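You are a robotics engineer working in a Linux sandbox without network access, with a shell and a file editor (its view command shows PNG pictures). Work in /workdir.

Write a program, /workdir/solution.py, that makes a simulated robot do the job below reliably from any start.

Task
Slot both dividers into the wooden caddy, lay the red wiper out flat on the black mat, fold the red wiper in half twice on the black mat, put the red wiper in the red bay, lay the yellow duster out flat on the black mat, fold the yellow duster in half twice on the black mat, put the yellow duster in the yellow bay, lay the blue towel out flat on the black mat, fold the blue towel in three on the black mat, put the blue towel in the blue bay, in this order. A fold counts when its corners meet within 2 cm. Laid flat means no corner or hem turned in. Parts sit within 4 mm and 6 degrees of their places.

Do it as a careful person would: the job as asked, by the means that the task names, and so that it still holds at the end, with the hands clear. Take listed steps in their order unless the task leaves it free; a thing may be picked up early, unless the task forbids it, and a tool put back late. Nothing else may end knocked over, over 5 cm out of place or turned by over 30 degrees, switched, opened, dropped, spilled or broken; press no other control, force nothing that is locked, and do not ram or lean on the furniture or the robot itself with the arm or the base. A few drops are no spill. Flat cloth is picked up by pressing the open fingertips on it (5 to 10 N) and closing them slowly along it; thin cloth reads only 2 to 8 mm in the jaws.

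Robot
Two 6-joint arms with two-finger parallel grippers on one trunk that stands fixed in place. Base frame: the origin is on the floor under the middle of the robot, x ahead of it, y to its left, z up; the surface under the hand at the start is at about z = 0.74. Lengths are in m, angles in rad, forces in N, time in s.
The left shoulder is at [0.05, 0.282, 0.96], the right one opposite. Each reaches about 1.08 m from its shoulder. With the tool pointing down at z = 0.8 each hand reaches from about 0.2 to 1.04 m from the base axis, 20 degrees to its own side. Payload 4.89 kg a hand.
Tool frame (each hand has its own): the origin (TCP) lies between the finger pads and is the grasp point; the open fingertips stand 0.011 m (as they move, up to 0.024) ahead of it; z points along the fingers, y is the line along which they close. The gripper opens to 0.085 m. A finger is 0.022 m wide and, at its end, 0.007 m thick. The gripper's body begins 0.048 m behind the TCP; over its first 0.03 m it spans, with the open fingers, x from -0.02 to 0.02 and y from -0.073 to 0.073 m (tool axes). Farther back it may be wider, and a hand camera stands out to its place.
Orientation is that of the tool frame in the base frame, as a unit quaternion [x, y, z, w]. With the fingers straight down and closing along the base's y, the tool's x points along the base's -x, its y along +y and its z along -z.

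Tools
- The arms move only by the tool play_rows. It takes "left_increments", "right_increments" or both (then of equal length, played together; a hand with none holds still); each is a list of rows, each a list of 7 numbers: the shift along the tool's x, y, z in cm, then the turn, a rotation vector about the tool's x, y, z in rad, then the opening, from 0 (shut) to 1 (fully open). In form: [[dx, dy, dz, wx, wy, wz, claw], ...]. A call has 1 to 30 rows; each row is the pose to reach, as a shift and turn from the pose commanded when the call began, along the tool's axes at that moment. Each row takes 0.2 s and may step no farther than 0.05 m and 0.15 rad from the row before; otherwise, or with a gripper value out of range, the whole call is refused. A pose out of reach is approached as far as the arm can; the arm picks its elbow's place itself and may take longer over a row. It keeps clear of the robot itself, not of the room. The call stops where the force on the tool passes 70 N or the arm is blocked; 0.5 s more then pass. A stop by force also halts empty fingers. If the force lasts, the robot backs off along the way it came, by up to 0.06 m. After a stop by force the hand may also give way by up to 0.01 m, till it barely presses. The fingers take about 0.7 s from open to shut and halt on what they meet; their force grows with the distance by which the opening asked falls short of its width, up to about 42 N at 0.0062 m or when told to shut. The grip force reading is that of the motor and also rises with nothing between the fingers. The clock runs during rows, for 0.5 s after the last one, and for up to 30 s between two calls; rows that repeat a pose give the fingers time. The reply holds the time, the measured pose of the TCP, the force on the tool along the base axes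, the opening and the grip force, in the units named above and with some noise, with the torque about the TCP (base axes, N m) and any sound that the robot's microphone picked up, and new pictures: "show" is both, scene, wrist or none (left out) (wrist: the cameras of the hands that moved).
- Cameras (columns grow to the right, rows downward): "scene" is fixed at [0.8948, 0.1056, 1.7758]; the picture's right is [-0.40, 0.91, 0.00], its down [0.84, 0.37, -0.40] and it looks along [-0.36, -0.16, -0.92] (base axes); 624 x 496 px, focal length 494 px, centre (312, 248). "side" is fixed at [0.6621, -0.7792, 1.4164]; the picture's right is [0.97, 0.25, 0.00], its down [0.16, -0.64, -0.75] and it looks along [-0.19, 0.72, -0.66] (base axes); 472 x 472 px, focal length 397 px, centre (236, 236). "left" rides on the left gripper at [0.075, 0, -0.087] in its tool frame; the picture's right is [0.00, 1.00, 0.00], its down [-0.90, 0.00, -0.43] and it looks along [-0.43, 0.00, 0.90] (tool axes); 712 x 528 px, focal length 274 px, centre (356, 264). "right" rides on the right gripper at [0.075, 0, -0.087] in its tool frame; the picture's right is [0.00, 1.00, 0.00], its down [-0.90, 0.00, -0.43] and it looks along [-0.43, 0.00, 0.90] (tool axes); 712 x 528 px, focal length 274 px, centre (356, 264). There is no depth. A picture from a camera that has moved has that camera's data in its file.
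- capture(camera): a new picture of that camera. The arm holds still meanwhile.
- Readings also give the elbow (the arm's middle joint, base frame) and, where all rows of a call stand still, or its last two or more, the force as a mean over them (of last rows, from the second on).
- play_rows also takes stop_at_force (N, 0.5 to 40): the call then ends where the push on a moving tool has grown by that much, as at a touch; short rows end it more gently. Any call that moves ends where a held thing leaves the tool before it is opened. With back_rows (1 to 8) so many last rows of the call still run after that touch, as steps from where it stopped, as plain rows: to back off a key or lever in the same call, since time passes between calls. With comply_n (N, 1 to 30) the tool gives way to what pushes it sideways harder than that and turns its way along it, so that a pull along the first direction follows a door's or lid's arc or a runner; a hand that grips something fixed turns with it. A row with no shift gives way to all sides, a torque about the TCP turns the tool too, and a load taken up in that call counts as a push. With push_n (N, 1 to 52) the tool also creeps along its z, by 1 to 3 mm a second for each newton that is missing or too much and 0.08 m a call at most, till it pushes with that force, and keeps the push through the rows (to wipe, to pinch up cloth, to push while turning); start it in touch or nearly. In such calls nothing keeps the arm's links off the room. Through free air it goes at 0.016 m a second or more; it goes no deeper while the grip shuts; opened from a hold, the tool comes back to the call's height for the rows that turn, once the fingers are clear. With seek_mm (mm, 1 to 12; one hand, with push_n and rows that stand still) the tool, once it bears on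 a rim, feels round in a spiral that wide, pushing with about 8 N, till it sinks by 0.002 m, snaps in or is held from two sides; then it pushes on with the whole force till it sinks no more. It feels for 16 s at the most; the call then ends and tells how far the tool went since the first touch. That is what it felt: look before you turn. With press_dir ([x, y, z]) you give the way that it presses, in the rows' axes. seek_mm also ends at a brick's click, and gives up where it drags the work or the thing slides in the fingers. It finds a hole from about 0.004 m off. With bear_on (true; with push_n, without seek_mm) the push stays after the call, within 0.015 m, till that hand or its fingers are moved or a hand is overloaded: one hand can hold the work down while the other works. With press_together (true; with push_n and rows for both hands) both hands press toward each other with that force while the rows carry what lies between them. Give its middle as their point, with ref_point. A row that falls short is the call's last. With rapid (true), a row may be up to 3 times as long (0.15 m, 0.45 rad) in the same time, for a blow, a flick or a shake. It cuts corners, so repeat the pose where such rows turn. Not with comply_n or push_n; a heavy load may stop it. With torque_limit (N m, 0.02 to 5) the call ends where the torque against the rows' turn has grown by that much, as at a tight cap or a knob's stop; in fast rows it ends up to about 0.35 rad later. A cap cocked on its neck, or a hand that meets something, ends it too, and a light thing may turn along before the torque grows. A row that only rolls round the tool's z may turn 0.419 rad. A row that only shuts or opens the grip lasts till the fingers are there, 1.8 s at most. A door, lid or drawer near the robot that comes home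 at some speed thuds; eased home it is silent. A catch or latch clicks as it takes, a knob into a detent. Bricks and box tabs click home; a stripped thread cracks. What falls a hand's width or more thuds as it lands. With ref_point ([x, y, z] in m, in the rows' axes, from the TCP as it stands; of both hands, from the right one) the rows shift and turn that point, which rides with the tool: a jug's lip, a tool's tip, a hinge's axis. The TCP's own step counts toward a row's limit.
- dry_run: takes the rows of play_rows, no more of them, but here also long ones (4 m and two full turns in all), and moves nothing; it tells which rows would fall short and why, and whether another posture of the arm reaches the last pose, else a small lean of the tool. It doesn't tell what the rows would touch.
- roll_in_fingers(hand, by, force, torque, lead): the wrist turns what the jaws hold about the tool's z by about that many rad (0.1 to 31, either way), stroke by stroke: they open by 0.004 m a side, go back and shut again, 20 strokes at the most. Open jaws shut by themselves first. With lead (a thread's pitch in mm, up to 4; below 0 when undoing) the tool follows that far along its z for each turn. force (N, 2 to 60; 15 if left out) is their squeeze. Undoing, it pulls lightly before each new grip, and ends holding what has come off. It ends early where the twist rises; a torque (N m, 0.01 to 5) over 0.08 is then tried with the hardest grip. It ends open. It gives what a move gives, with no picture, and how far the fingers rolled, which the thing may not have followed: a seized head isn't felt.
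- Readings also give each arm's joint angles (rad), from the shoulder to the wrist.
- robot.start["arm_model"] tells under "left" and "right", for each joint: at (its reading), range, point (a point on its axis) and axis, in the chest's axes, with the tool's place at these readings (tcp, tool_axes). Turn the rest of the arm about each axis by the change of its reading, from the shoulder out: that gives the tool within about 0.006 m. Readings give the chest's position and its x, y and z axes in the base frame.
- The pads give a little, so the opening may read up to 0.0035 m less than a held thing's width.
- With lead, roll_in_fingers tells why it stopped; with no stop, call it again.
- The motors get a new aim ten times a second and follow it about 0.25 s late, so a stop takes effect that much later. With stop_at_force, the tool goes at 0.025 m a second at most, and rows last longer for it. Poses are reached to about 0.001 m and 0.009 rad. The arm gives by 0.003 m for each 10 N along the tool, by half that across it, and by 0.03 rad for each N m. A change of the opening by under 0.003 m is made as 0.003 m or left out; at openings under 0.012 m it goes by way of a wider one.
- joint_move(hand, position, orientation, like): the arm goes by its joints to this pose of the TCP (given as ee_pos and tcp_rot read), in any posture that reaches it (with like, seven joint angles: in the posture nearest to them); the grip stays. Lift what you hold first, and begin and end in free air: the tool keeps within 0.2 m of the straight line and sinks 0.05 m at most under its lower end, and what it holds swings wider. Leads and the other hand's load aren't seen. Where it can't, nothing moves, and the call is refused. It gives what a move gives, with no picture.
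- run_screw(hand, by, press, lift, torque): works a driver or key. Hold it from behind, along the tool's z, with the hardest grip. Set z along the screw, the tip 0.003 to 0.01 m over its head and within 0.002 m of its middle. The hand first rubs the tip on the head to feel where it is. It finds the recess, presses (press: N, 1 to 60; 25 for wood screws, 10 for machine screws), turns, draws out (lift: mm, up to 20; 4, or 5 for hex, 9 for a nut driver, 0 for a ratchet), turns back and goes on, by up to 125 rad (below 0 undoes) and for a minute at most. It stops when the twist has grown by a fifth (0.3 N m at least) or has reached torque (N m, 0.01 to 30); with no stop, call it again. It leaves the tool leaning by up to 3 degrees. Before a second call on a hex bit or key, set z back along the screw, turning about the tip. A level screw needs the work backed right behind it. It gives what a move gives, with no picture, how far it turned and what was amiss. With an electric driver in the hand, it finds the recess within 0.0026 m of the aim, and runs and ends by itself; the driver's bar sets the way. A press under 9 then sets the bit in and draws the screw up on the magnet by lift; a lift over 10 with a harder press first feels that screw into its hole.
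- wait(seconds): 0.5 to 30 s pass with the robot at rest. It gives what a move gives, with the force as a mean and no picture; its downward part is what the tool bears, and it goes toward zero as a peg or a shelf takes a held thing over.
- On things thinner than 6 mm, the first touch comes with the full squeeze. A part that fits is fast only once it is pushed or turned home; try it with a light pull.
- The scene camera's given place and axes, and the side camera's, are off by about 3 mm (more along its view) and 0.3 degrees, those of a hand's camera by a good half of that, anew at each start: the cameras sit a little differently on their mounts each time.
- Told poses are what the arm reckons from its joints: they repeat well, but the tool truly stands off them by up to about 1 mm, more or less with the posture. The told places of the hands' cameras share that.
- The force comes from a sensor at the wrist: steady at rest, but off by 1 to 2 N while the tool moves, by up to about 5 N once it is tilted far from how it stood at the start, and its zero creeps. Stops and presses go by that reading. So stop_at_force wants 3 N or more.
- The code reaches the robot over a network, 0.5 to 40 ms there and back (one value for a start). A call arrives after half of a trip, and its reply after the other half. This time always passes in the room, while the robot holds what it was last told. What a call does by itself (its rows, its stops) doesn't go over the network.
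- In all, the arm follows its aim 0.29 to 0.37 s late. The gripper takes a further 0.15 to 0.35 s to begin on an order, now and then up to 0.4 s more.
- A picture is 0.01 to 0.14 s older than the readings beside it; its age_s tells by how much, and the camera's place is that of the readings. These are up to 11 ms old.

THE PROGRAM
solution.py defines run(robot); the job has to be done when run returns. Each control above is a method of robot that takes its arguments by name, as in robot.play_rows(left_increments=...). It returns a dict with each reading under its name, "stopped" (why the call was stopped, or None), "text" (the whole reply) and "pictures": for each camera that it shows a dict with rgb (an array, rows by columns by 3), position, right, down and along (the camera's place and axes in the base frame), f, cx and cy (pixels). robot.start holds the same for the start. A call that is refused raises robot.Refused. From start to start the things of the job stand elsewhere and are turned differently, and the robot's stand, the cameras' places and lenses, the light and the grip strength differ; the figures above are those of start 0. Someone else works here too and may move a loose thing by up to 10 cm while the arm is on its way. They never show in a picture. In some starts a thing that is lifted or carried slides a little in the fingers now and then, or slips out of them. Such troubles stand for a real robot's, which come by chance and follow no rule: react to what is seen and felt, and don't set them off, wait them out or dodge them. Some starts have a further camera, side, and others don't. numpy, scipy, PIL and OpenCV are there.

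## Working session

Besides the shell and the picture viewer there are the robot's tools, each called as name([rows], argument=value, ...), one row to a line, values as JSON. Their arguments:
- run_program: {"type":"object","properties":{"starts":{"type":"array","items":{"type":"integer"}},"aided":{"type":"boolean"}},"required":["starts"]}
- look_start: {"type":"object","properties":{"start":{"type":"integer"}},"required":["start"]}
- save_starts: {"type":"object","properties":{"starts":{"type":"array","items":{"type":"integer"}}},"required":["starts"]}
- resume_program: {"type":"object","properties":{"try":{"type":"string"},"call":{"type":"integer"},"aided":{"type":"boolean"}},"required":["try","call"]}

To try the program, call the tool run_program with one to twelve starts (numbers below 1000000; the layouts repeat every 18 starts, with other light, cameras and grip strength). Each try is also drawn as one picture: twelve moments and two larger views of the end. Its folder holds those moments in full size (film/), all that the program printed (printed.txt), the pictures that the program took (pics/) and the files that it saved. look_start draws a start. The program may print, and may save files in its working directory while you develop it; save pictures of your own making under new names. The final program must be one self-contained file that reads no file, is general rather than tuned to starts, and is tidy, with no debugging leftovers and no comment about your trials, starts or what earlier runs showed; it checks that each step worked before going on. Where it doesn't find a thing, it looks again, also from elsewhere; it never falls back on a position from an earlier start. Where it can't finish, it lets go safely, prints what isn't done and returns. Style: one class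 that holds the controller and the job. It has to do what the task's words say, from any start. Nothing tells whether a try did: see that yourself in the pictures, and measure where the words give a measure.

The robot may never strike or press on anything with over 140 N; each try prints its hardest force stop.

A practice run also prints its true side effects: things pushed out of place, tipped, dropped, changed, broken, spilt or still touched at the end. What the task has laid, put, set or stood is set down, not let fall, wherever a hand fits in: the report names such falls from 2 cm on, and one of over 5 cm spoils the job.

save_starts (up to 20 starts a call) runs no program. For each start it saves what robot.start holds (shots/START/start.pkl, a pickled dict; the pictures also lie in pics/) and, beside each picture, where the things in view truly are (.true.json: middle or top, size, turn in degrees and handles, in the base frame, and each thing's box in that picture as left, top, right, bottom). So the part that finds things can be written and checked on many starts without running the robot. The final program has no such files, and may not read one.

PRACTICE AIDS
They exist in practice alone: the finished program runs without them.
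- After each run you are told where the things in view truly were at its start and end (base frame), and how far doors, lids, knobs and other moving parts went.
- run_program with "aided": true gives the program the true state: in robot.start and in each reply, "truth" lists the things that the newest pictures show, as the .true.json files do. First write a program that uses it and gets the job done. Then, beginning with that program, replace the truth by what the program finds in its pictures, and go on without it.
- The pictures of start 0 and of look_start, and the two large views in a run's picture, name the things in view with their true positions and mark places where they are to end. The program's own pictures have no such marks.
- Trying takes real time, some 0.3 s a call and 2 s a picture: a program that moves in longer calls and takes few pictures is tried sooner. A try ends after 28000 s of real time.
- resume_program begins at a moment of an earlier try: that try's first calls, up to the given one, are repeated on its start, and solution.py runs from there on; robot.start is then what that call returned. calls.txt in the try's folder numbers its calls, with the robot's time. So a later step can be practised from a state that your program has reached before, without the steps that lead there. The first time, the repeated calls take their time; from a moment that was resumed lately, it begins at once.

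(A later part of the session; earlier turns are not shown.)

View /workdir/dev/m.png

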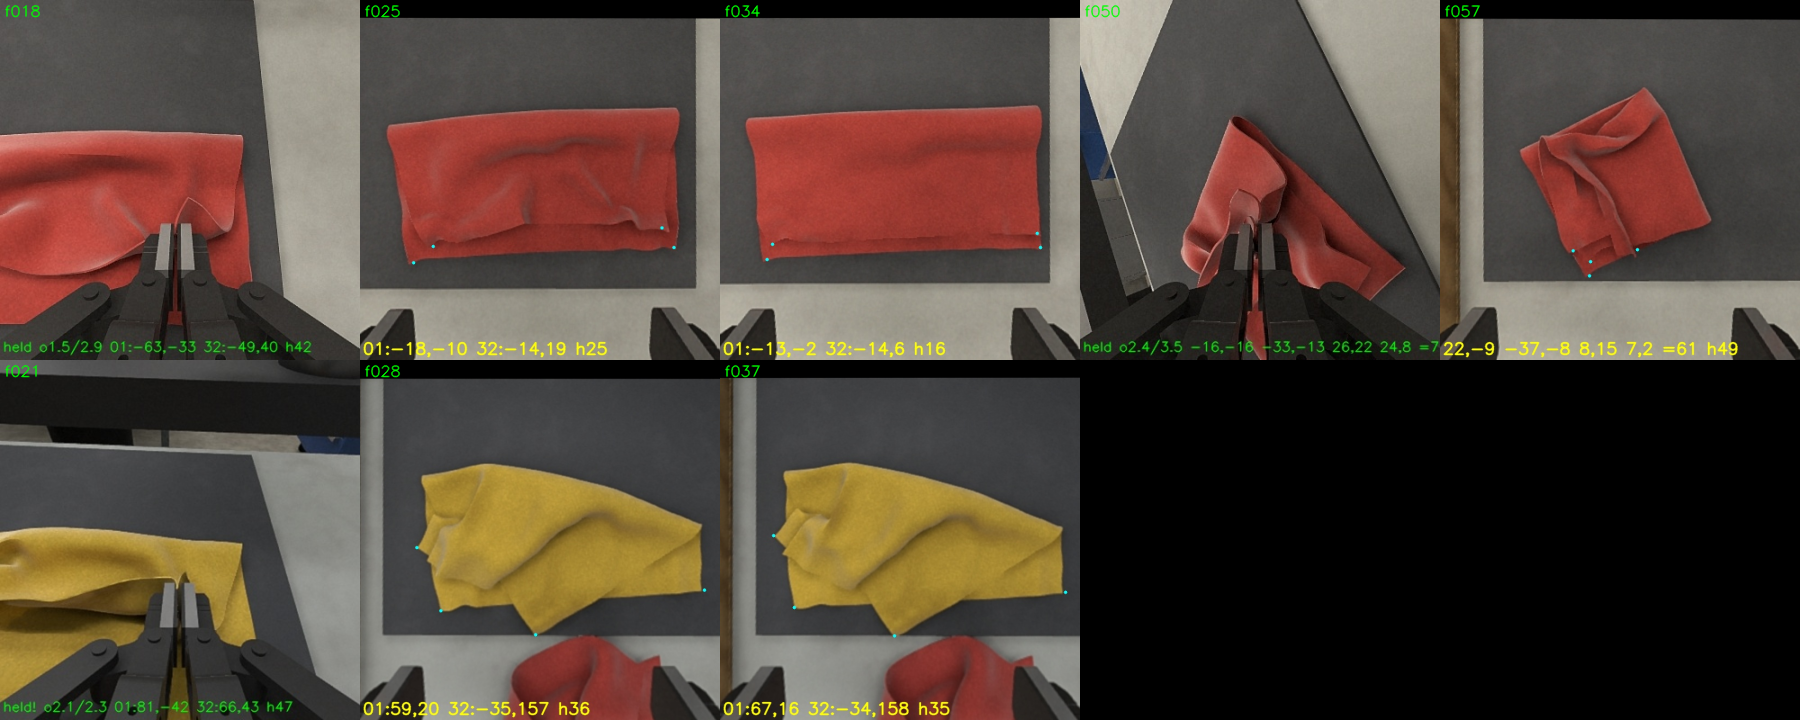

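```bash
cd /workdir && wc -l src/*.py && cat src/p0.py
```

```text
     8 src/build.py
   117 src/dbg.py
     7 src/e20.py
    68 src/e21.py
     5 src/e22.py
    14 src/e24.py
    37 src/e25.py
     8 src/e29.py
    34 src/e30.py
    27 src/e31.py
    26 src/e32.py
    34 src/e33.py
    46 src/e39.py
    28 src/e41.py
     6 src/e43.py
     8 src/e45.py
    30 src/fake.py
   215 src/p0.py
   135 src/p1.py
   211 src/p2.py
   107 src/p3.py
   123 src/p4.py
   138 src/p5.py
   121 src/p6.py
    52 src/x21.py
    27 src/x39.py
    75 src/x43.py
  1707 total
"""Slot two dividers into a caddy, then lay out, fold and stow three cloths."""
import itertools

import cv2
import numpy as np
from scipy import ndimage
from scipy.spatial.transform import Rotation

HANDS = ("left", "right")
SIDE = {"left": 1, "right": -1}
OTHER = {"left": "right", "right": "left"}
BRISK = dict(step=0.07, turn=0.3, rapid=True)   # pace for moves through free air
SWING = 5                   # rows that one swing of a hanging cloth lasts; moves of that length leave it still
UP = np.array([0.0, 0.0, 1.0])
TABLE = 0.74                # height of the work surface
JAW = 0.085                 # full opening of a gripper
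FINGERTIP = 0.024           # nearly shut fingertips stand this far ahead of the TCP
MAT_SIZE, MAT_THICKNESS = 0.33, 0.004
PINCH = 0.04                # opening with which flat cloth is pinched up
HEM_INSET = 0.016           # a finger this far in from a hem stands fully on the cloth
COLOURS = {"red": (2, 15, 0.42), "yellow": (47, 11, 0.45), "blue": (216, 16, 0.3)}  # hue, its spread, least saturation

# The caddy in its own axes, x along its long sides. Boxes are (middle x, middle y, size x, size y).
CADDY = (0, 0, 0.394, 0.324)
PATCHES = {"red": (-0.095, 0.07, 0.158, 0.142), "yellow": (0.095, 0.07, 0.158, 0.142), "blue": (0, -0.085, 0.348, 0.11)}
SLOTS = {"long": (0, -0.016, 0.372, 0.006), "short": (0, 0.0695, 0.006, 0.163)}
FLOOR, POSTS, RIM = TABLE + 0.006, TABLE + 0.04, TABLE + 0.044
DIVIDER_HEIGHT, DIVIDER_TOP = 0.048, TABLE + 0.056      # the top of one that stands in the rest


class CaddyJob:
    """The controller and the job. A step that goes wrong raises RuntimeError and is tried again."""

    def __init__(self, robot):
        self.robot = robot
        self.state = dict(robot.start)
        self.pos, self.rot, self.gap = {}, {}, {}   # what each hand was last told
        self.unsure = set()                         # hands whose aim the robot has changed by itself
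        for hand in HANDS:
            self.pos[hand], self.rot[hand] = self.measured(hand)
            self.gap[hand] = min(JAW, self.opening(hand))
            self.gap[hand] *= self.gap[hand] > 0.012  #D
        self.mat = self.caddy = None

    # ------------------------------------------------------------------ geometry

    @staticmethod
    def unit(v):
        return np.asarray(v, float) / max(np.linalg.norm(v), 1e-9)

    @staticmethod
    def distance(a, b):
        """Distance as seen from above."""
        return float(np.hypot(a[0] - b[0], a[1] - b[1]))

    @staticmethod
    def heading(v):
        return float(np.arctan2(v[1], v[0]))

    @staticmethod
    def toward(angle):
        return np.array([np.cos(angle), np.sin(angle)])

    @staticmethod
    def left_of(v):
        return np.array([-v[1], v[0]])

    @staticmethod
    def wrap(angle, period=2 * np.pi):
        return (angle + period / 2) % period - period / 2

    @staticmethod
    def at(xy, z):
        return np.array([xy[0], xy[1], z], float)

    @staticmethod
    def spin(angle):
        return Rotation.from_rotvec(UP * angle)

    @staticmethod
    def down(yaw=0.0, pitch=0.0, roll=0.0):
        """Fingers down and closing across the heading yaw; pitch leans the wrist toward that heading."""
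        return Rotation.from_euler("ZYX", [yaw, np.pi + pitch, roll])

    def yaw(self, rot):
        return self.wrap(self.heading(rot.apply([0, 1, 0])) - np.pi / 2)

    @staticmethod
    def retreat(gap):
        """How far the fingertips draw back as the fingers swing open."""
        return 0.057 - np.sqrt(0.057 ** 2 - (gap / 2 - 0.006) ** 2)

    def tips(self, xy, z, yaw, pitch=0.0, gap=None):
        """The waypoint that puts the lowest edge of the fingertips at height z over xy."""
        rot = self.down(yaw, pitch)
        return self.at(xy, z + 0.011 * abs(np.sin(pitch))) - rot.apply(UP * FINGERTIP), rot, gap

    # ------------------------------------------------------------------ the arms

    @staticmethod
    def arm_base(hand):
        return np.array([0.06, 0.42 * SIDE[hand], 0.96])

    def easy_yaw(self, hand, pos):
        """The yaw at which the last joint is in the middle of its range."""
        reach = np.asarray(pos[:2]) - self.arm_base(hand)[:2]
        return self.heading(reach) + SIDE[hand] * np.arcsin(min(1.0, 0.127 / np.linalg.norm(reach)))

    def unwound(self, hand, pos, yaw):
        middle = self.easy_yaw(hand, pos)
        return middle + self.wrap(yaw - middle)

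    def within_twist(self, hand, pos, yaw):
        middle = self.easy_yaw(hand, pos)
        return float(np.clip(yaw, middle - 2.85, middle + 2.85))

    def wrist(self, hand, pos, rot):
        """The three wrist joints, from the tool inward."""
        outer = pos - rot.apply(UP * 0.242)
        normal = self.at(self.left_of(self.toward(self.easy_yaw(hand, outer))), 0)
        middle = outer - 0.1 * self.unit(np.cross(rot.apply(UP), normal))
        return outer, middle, middle + SIDE[hand] * 0.127 * normal

    def reaches(self, hand, pos, rot, *_):
        outer, middle, inner = self.wrist(hand, pos, rot) - self.arm_base(hand)
        return np.linalg.norm(inner) < 0.805 and np.linalg.norm(outer) > 0.288 and min(middle[0], outer[0] - 0.05) > 0.06

    def clearance(self, poses):
        """The least room between the two hands and wrists, each taken as a set of balls."""
        hand_balls = (((0, 0.045, -0.055), 0.025), ((0, -0.045, -0.055), 0.025), ((0.075, 0, -0.095), 0.028),
                      ((-0.04, 0, -0.12), 0.03), ((0, 0, -0.12), 0.045), ((0, 0, -0.18), 0.045))
        balls = []
        for hand, (pos, rot, *_) in poses.items():
            outer, middle, inner = self.wrist(hand, pos, rot)
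            balls.append([(pos + rot.apply(centre), radius) for centre, radius in hand_balls]
                         + [(outer, 0.055), (middle, 0.055), (middle + 0.3 * (middle - outer), 0.05), (inner, 0.06)])
        return min(np.linalg.norm(p - q) - r - s for (p, r), (q, s) in itertools.product(*balls))

    def measured(self, hand):
        return np.array(self.state[hand + "_ee_pos"]), Rotation.from_quat(self.state[hand + "_tcp_rot"])

    def opening(self, hand):
        return self.state[hand + "_opening"]

    def force(self, hand):
        return np.array(self.state[hand + "_wrist_force"])

    def holds(self, hand):
        return self.gap[hand] == 0 and self.opening(hand) > 0.001

    def play(self, paths, may_slip=False, **options):
        """Play rows given as (position, rotation, gap) in the base frame. True if they ended at a touch."""
        count = max(len(path) for path in paths.values())
        paths = {hand: list(path) + [path[-1]] * (count - len(path)) for hand, path in paths.items()}
        for first in range(0, max(count - 1, 1), 29):
            rows = {}
            for hand, path in paths.items():
                back = self.rot[hand].inv()
                rows[hand + "_increments"] = [
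                    np.r_[100 * back.apply(pos - self.pos[hand]), (back * rot).as_rotvec(), min(gap / JAW, 1)].tolist()
                    for pos, rot, gap in path[first:first + 30]]
            self.state.update(self.robot.play_rows(**rows, **options))
            stopped, short = self.state["stopped"], False
            yielding = bool(stopped) or "push_n" in options
            for hand, path in paths.items():
                self.pos[hand], self.rot[hand], self.gap[hand] = path[:first + 30][-1]
                pos, rot = self.measured(hand)
                shift, turn = np.linalg.norm(pos - self.pos[hand]), (rot * self.rot[hand].inv()).magnitude()
                short |= shift > 0.03 or turn > 0.14
                if yielding or hand in self.unsure or shift > 0.003:
                    self.pos[hand] = pos
                if turn > 0.03:
                    self.rot[hand] = rot
                (self.unsure.add if yielding else self.unsure.discard)(hand)
            if stopped and (may_slip if "left the tool" in stopped else "stop_at_force" in options):
                return True
            if stopped or (short and "push_n" not in options):
                raise RuntimeError(stopped or "a pose is out of reach")
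        return False

    def move(self, routes, step=0.045, turn=0.135, beat=1, **options):
        """Take each hand through its waypoints (position, rotation, gap); what is left out or None stays.

        Each leg lasts a multiple of beat rows.
        """
        paths = {hand: [] for hand in routes}
        now = {hand: (self.pos[hand], self.rot[hand], self.gap[hand]) for hand in routes}
        for leg in range(max(len(route) for route in routes.values())):
            goal, turns, count = {}, {}, 1
            for hand, route in routes.items():
                point = route[min(leg, len(route) - 1)]
                point = (*point, None, None) if isinstance(point, tuple) else (point, None, None)
                goal[hand] = tuple(old if new is None else new for old, new in zip(now[hand], point))
                (p0, r0, _), (p1, r1, _) = now[hand], goal[hand]
                angle = self.unwound(hand, p1, self.yaw(r1)) - self.unwound(hand, p0, self.yaw(r0))
                lean = ((self.spin(angle) * r0).inv() * r1).as_rotvec()
                turns[hand] = angle, lean
                count = max(count, np.linalg.norm(p1 - p0) / step, (abs(angle) + np.linalg.norm(lean)) / turn)
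            for hand in routes:
                (p0, r0, _), (p1, _, gap), (angle, lean) = now[hand], goal[hand], turns[hand]
                paths[hand] += [(p0 + (p1 - p0) * f, self.spin(angle * f) * r0 * Rotation.from_rotvec(lean * f), gap)
                                for f in np.linspace(0, 1, beat * int(np.ceil(count / beat)) + 1)[1:]]
            now = goal
        return self.play(paths, **options)

    def go(self, hand, pos=None, rot=None, gap=None, **options):
        return self.move({hand: [(pos, rot, gap)]}, **options)

    def rise(self, hands=HANDS, height=0.1):
        self.move({hand: [self.at(self.pos[hand], max(self.pos[hand][2], TABLE + height))] for hand in hands})

    def aside(self, hand):
        """Where a hand waits while the other one works over the mat."""
        return self.mat + [0.03, SIDE[hand] * 0.38, 0.27], self.down(), JAW
```

```bash
cd /workdir && cat src/p1.py src/p3.py
```

```text
    # ------------------------------------------------------------------ seeing

    def picture(self, camera):
        return self.robot.capture(camera=camera)["pictures"][camera]

    @staticmethod
    def project(pic, points):
        rays = np.asarray(points, float) - pic["position"]
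        depth = np.maximum(rays @ pic["along"], 1e-6)
        return np.stack([pic["cx"] - 0.5 + pic["f"] * (rays @ pic["right"]) / depth,
                         pic["cy"] - 0.5 + pic["f"] * (rays @ pic["down"]) / depth], -1).astype(np.float32)

    def sample(self, pic, points):
        """The colours (0 to 1) that a picture shows at a grid of points in space."""
        return cv2.remap(pic["rgb"].astype(np.float32) / 255, self.project(pic, points), None, cv2.INTER_LINEAR)

    def top_view(self, pic, centre, half, cell=0.001):
        """The level square around centre as seen from above; rows run along x and columns along y."""
        ticks = np.arange(-half, half + cell / 2, cell)
        return self.sample(pic, centre + np.stack(np.broadcast_arrays(ticks[:, None], ticks[None, :], 0), -1))

    @staticmethod
    def balanced(view):
        """Hue, saturation and value of a view, with the camera's colour cast taken out."""
        pixels, cast = view[::3, ::3].reshape(-1, 3), 1
        for share in (0, 50):
            grey = pixels[(pixels / cast).min(1) > np.maximum(0.2, 0.72 * (pixels / cast).max(1))]
            if len(grey):
                cast = np.median(grey[grey[:, 1] >= np.percentile(grey[:, 1], share)], axis=0)
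                cast /= cast.mean()
        return cv2.split(cv2.cvtColor(cv2.GaussianBlur(view / cast, (0, 0), 0.8), cv2.COLOR_RGB2HSV))

    def colour_mask(self, view, colour, least=None):
        hue, saturation, value = self.balanced(view)
        middle, spread, usual = COLOURS[colour]
        return (np.abs(self.wrap(hue - middle, 360)) < spread) & (saturation > (least or usual)) & (value * saturation > 0.04)

    @staticmethod
    def area(outline):
        following = np.roll(outline, -1, 0)
        return 0.5 * float(np.sum(outline[:, 0] * following[:, 1] - outline[:, 1] * following[:, 0]))

    def outlines(self, mask, centre, half, cell=0.001, least=0.002):
        """The blobs of a top view, largest first, each as an anticlockwise ring of points 1 mm apart."""
        mask = cv2.morphologyEx(mask.astype(np.uint8), cv2.MORPH_CLOSE, np.ones((3, 3), np.uint8))
        found = []
        for contour in cv2.findContours(mask, cv2.RETR_EXTERNAL, cv2.CHAIN_APPROX_NONE)[0]:
            if cv2.contourArea(contour) * cell ** 2 > least:
                ring = ndimage.gaussian_filter1d(contour[:, 0, ::-1] * cell + centre[:2] - half, 1, axis=0, mode="wrap")
                ring = np.vstack([ring, ring[:1]])
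                run = np.r_[0, np.cumsum(np.linalg.norm(np.diff(ring, axis=0), axis=1))]
                ring = np.stack([np.interp(np.arange(0, run[-1], 0.001), run, column) for column in ring.T], 1)
                found.append(ring if self.area(ring) > 0 else ring[::-1])
        return sorted(found, key=self.area, reverse=True)

    @staticmethod
    def fit_line(points):
        """A point on the line through the points, and its direction from the first to the last."""
        middle = points.mean(0)
        direction = np.linalg.svd(points - middle, full_matrices=False)[2][0]
        return middle, direction * np.sign(direction @ (points[-1] - points[0]) + 1e-12)

    @staticmethod
    def crossing(first, second):
        (p, u), (q, v) = first, second
        return p + u * np.linalg.lstsq(np.stack([u, -v], 1), q - p, rcond=None)[0][0]

    def fit_quad(self, outline):
        """The corners, anticlockwise, at which the four main sides of an outline would meet."""
        quad = cv2.boxPoints(cv2.minAreaRect((outline * 1000).astype(np.float32))).astype(float) / 1000
        quad = quad if self.area(quad) > 0 else quad[::-1]
        for band in (0.03, 0.008):
            lines = []
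            for start, end in zip(quad, np.roll(quad, -1, 0)):
                along = self.unit(end - start)
                share = (outline - start) @ along / max(self.distance(start, end), 1e-6)
                near = (np.abs(share - 0.5) < 0.38) & (np.abs((outline - start) @ self.left_of(along)) < band)
                points = outline[near][np.argsort(share[near])]
                lines.append(self.fit_line(points) if len(points) > 20 else (start, along))
            quad = np.array([self.crossing(lines[i - 1], lines[i]) for i in range(4)])
        return quad

    def straight_run(self, points):
        """How far a row of points runs on straight from its first one."""
        for count in range(12, len(points), 3):
            normal = self.left_of(self.unit(points[count] - points[0]))
            if np.abs((points[:count] - points[0]) @ normal).max() > 0.002 + 0.00003 * count:
                return count / 1000
        return len(points) / 1000

    def corners(self, outline):
        """The points of a cloth's outline. Their doubt is near 0 where they look like a corner lying free."""
        before, after = outline - np.roll(outline, 10, 0), np.roll(outline, -10, 0) - outline
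        bend = np.arctan2(before[:, 0] * after[:, 1] - before[:, 1] * after[:, 0], np.sum(before * after, 1))
        found = []
        for index in np.flatnonzero((bend > 0.6) & (bend == ndimage.maximum_filter1d(bend, 21, mode="wrap"))):
            arms = [outline[(index + way * np.arange(3, len(outline) // 2)) % len(outline)] for way in (1, -1)]
            runs = [self.straight_run(arm) for arm in arms]
            lines = [self.fit_line(arm[1:int(1000 * np.clip(run - 0.005, 0.022, 0.045))]) for arm, run in zip(arms, runs)]
            sides = [direction for _, direction in lines]
            angle = np.degrees(np.arccos(np.clip(sides[0] @ sides[1], -1, 1)))
            blunt = self.distance(self.crossing(*lines), outline[index])
            doubt = (abs(angle - 89) / 12 + min(max(blunt - 0.002, 0) / 0.003, 2)
                     + sum(max(0.06 - run, 0) / 0.025 for run in runs))
            found.append(dict(index=index, point=outline[index], sides=sides, runs=runs, angle=angle, doubt=doubt))
        return found

    def cloth_outline(self, pic, colour, around, half=0.33):
        """The outline of a cloth near a place, or None."""
        centre = self.at(around, self.mat[2] + 0.002)
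        view = self.top_view(pic, centre, half)
        mask = self.colour_mask(view, colour)
        x, y = (centre[axis] - half + 0.001 * np.arange(len(mask)) - self.mat[axis] for axis in (0, 1))
        mask &= ~((x[:, None] < 0.28) & (y[None, :] < -0.186))
        found = self.outlines(mask, centre, half)
        self.view = view, centre[:2] - half, pic  #D
        return min(found, key=lambda outline: self.distance(outline.mean(0), around), default=None)

    def look_at_cloth(self, colour, around=None):
        """Look down on a cloth with the left hand and return its outline."""
        around = self.mat if around is None else around
        for _ in range(3):
            eye = self.at(around, TABLE + (0.33 if self.distance(around, self.mat) < 0.15 else 0.26))
            while not self.reaches("left", eye, self.down()):
                eye[0] -= 0.02
            self.move({"left": [(eye, self.down(), JAW)], "right": [self.aside("right")]})
            outline = self.cloth_outline(self.picture("left"), colour, around)
            if outline is None:
                break
            if self.distance(outline.mean(0), around) < 0.12:
                self.draw(outline, colour)  #D
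                return outline
            around = outline.mean(0)
        raise RuntimeError(f"the {colour} cloth is not in sight")

    # ------------------------------------------------------------------ handling cloth
    # A grip is a dict: the point to pinch, the direction "out" along which the fingers close (toward the
    # loose flap beside the ridge), and the yaw and pitch of the hand.

    def surface(self, point):
        on_mat = np.abs(np.asarray(point[:2]) - self.mat[:2]).max() < MAT_SIZE / 2 + 0.02
        return self.mat[2] - (0 if on_mat else MAT_THICKNESS)

    @staticmethod
    def hem_grip(corner, side, inset=0.028):
        """The grip near a corner whose ridge runs beside the given one of its two hems."""
        along, across = corner["sides"][side], corner["sides"][1 - side]
        return dict(point=corner["point"] + along * HEM_INSET + across * inset, out=-across)

    def stances(self, hand, grip, goal, turn, leans=(0.0,)):
        """The (cost, yaw, pitch) with which a hand can take a grip and bring it to goal, turning by turn."""
        if "yaw" in grip:
            options = [(self.unwound(hand, grip["point"], grip["yaw"]), grip["pitch"])]
        else:
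            options = itertools.product(self.heading(grip["out"]) + np.pi * np.arange(-2.5, 3), leans)
        found = []
        for yaw, pitch in options:
            strain = max(abs(yaw - self.easy_yaw(hand, grip["point"])), abs(yaw + turn - self.easy_yaw(hand, goal)))
            if strain < 2.7 and self.reaches(hand, *self.tips(grip["point"], TABLE + 0.07, yaw, pitch)):
                found.append((0.2 * strain + 3 * abs(pitch) + 0.3 * (pitch > 0), yaw, pitch))
        return sorted(found)

    def plan_pair(self, grips):
        """Give two grips the stances with which the hands get side by side untouched. Return the cost or None."""
        line = grips["left"]["point"] - grips["right"]["point"]
        turn, span = self.wrap(np.pi / 2 - self.heading(line)), np.linalg.norm(line)
        middle = grips["right"]["point"] + line / 2
        choices = [self.stances(hand, grips[hand], self.mat + [0, SIDE[hand] * span / 2, 0], turn, (0, -0.3, 0.3))
                   for hand in HANDS]
        for choice in sorted(itertools.product(*choices), key=lambda pair: pair[0][0] + pair[1][0]):
            room = min(self.clearance({
                hand: self.tips(middle + SIDE[hand] * span / 2 * self.toward(self.heading(line) + turn * f),
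                                TABLE, yaw + turn * f, pitch)
                for hand, (_, yaw, pitch) in zip(HANDS, choice)}) for f in (0, 0.3, 0.6, 1))
            if room > 0.022:
                for hand, (_, yaw, pitch) in zip(HANDS, choice):
                    grips[hand] = dict(grips[hand], yaw=yaw, pitch=pitch)
                return choice[0][0] + choice[1][0] + 0.2 * abs(turn)
        return None

    @staticmethod
    def middle(grips):
        return np.mean([grip["point"] for grip in grips.values()], axis=0)

    def hold_at(self, hand, grip, height, gap=None):
        yaw = self.within_twist(hand, grip["point"], grip["yaw"])
        return self.tips(grip["point"], self.mat[2] + height, yaw, grip["pitch"], gap)

    def approach(self, grips, gap, layers=1):
        """Bring the open fingertips down to just over the cloth."""
        self.move({hand: [self.hold_at(hand, grip, self.surface(grip["point"]) - self.mat[2] - self.retreat(gap) + height, gap)
                          for height in (0.07, 0.015, 0.002 + 0.0012 * layers)] for hand, grip in grips.items()})

    def pinch(self, grips, gap=PINCH, layers=1):
        """Press the open fingertips on the cloth, close them along it and lift a little. True if all hold."""
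        self.approach(grips, gap, layers)
        self.play({hand: [(self.pos[hand] + self.at(grip.get("give", (0, 0)), 0) * shut, self.rot[hand], gap * (1 - shut))
                          for shut in (0, 0, 0, 0, 1, 1)] for hand, grip in grips.items()}, push_n=6)
        self.move({hand: [self.pos[hand] + UP * 0.02] for hand in grips}, may_slip=True)
        self.tag += ' o' + '/'.join(f'{self.opening(h) * 1000:.1f}' for h in grips)  #D
        return all(self.holds(hand) for hand in grips)

    def release(self, grips, gap=0.05):
        """Open the fingers while they press on the cloth; the outer one draws the pinched ridge flat again."""
        self.play({hand: [(self.pos[hand], self.rot[hand], 0)] * 4 for hand in grips}, may_slip=True, push_n=5)
        self.play({hand: [(self.pos[hand] + self.at(grip["out"] * wide / 2, -self.retreat(wide)), self.rot[hand], wide)
                          for wide in np.linspace(0, gap, 7)[1:]] for hand, grip in grips.items()})
        self.rise(grips)

    def put_back(self, grips):
        """Undo a pinch where it was made."""
        self.move({hand: [self.pos[hand] - UP * 0.016] for hand in grips}, may_slip=True)
        self.release({hand: dict(grip, out=grip["out"] * ("give" in grip)) for hand, grip in grips.items()})

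    def carry(self, grips, path, **options):
        """Move the hands as one through (middle, turn, height over the mat). Return the grips as they then are."""
        grips = {hand: dict(grip, point=(self.pos[hand] + self.rot[hand].apply(UP * FINGERTIP))[:2])
                 for hand, grip in grips.items()}
        routes, moved = {hand: [] for hand in grips}, {}
        for (middle, turn, height), (hand, grip) in itertools.product(path, grips.items()):
            spin = self.spin(turn).as_matrix()[:2, :2]
            moved[hand] = dict(grip, point=middle + spin @ (grip["point"] - self.middle(grips)),
                               yaw=grip["yaw"] + turn, out=spin @ grip["out"])
            routes[hand].append(self.hold_at(hand, moved[hand], height))
        self.move(routes, **options)
        return moved

    def lift(self, grips, goal, height, abreast=np.pi / 2):
        """Lift with both hands, swinging them round each other until the left lies toward the heading abreast."""
        start, turn = self.middle(grips), self.wrap(abreast - self.heading(grips["left"]["point"] - grips["right"]["point"]))
        return self.carry(grips, [(start + (goal - start) * f, turn * f, height * f ** 0.6) for f in (1 / 3, 2 / 3, 1)])

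    def tauten(self, most):
        """Draw the hands apart until the cloth between them pulls, then ease off. True if it did pull."""
        pulled = self.move({hand: [self.pos[hand] + [0, SIDE[hand] * most / 2, 0]] for hand in HANDS},
                           step=0.003, stop_at_force=3)
        pull = (self.force("right") - self.force("left"))[1] / 2
        self.tag += f' d{(self.pos["left"][1] - self.pos["right"][1]) * 1000:.0f} F{pull:.0f}' + '' * pulled + '?' * (not pulled)  #D
        ease = 0.002 + 0.0005 * np.clip(pull, 0, 12)
        self.move({hand: [self.pos[hand] - [0, SIDE[hand] * ease, 0]] for hand in HANDS})
        return pulled
```

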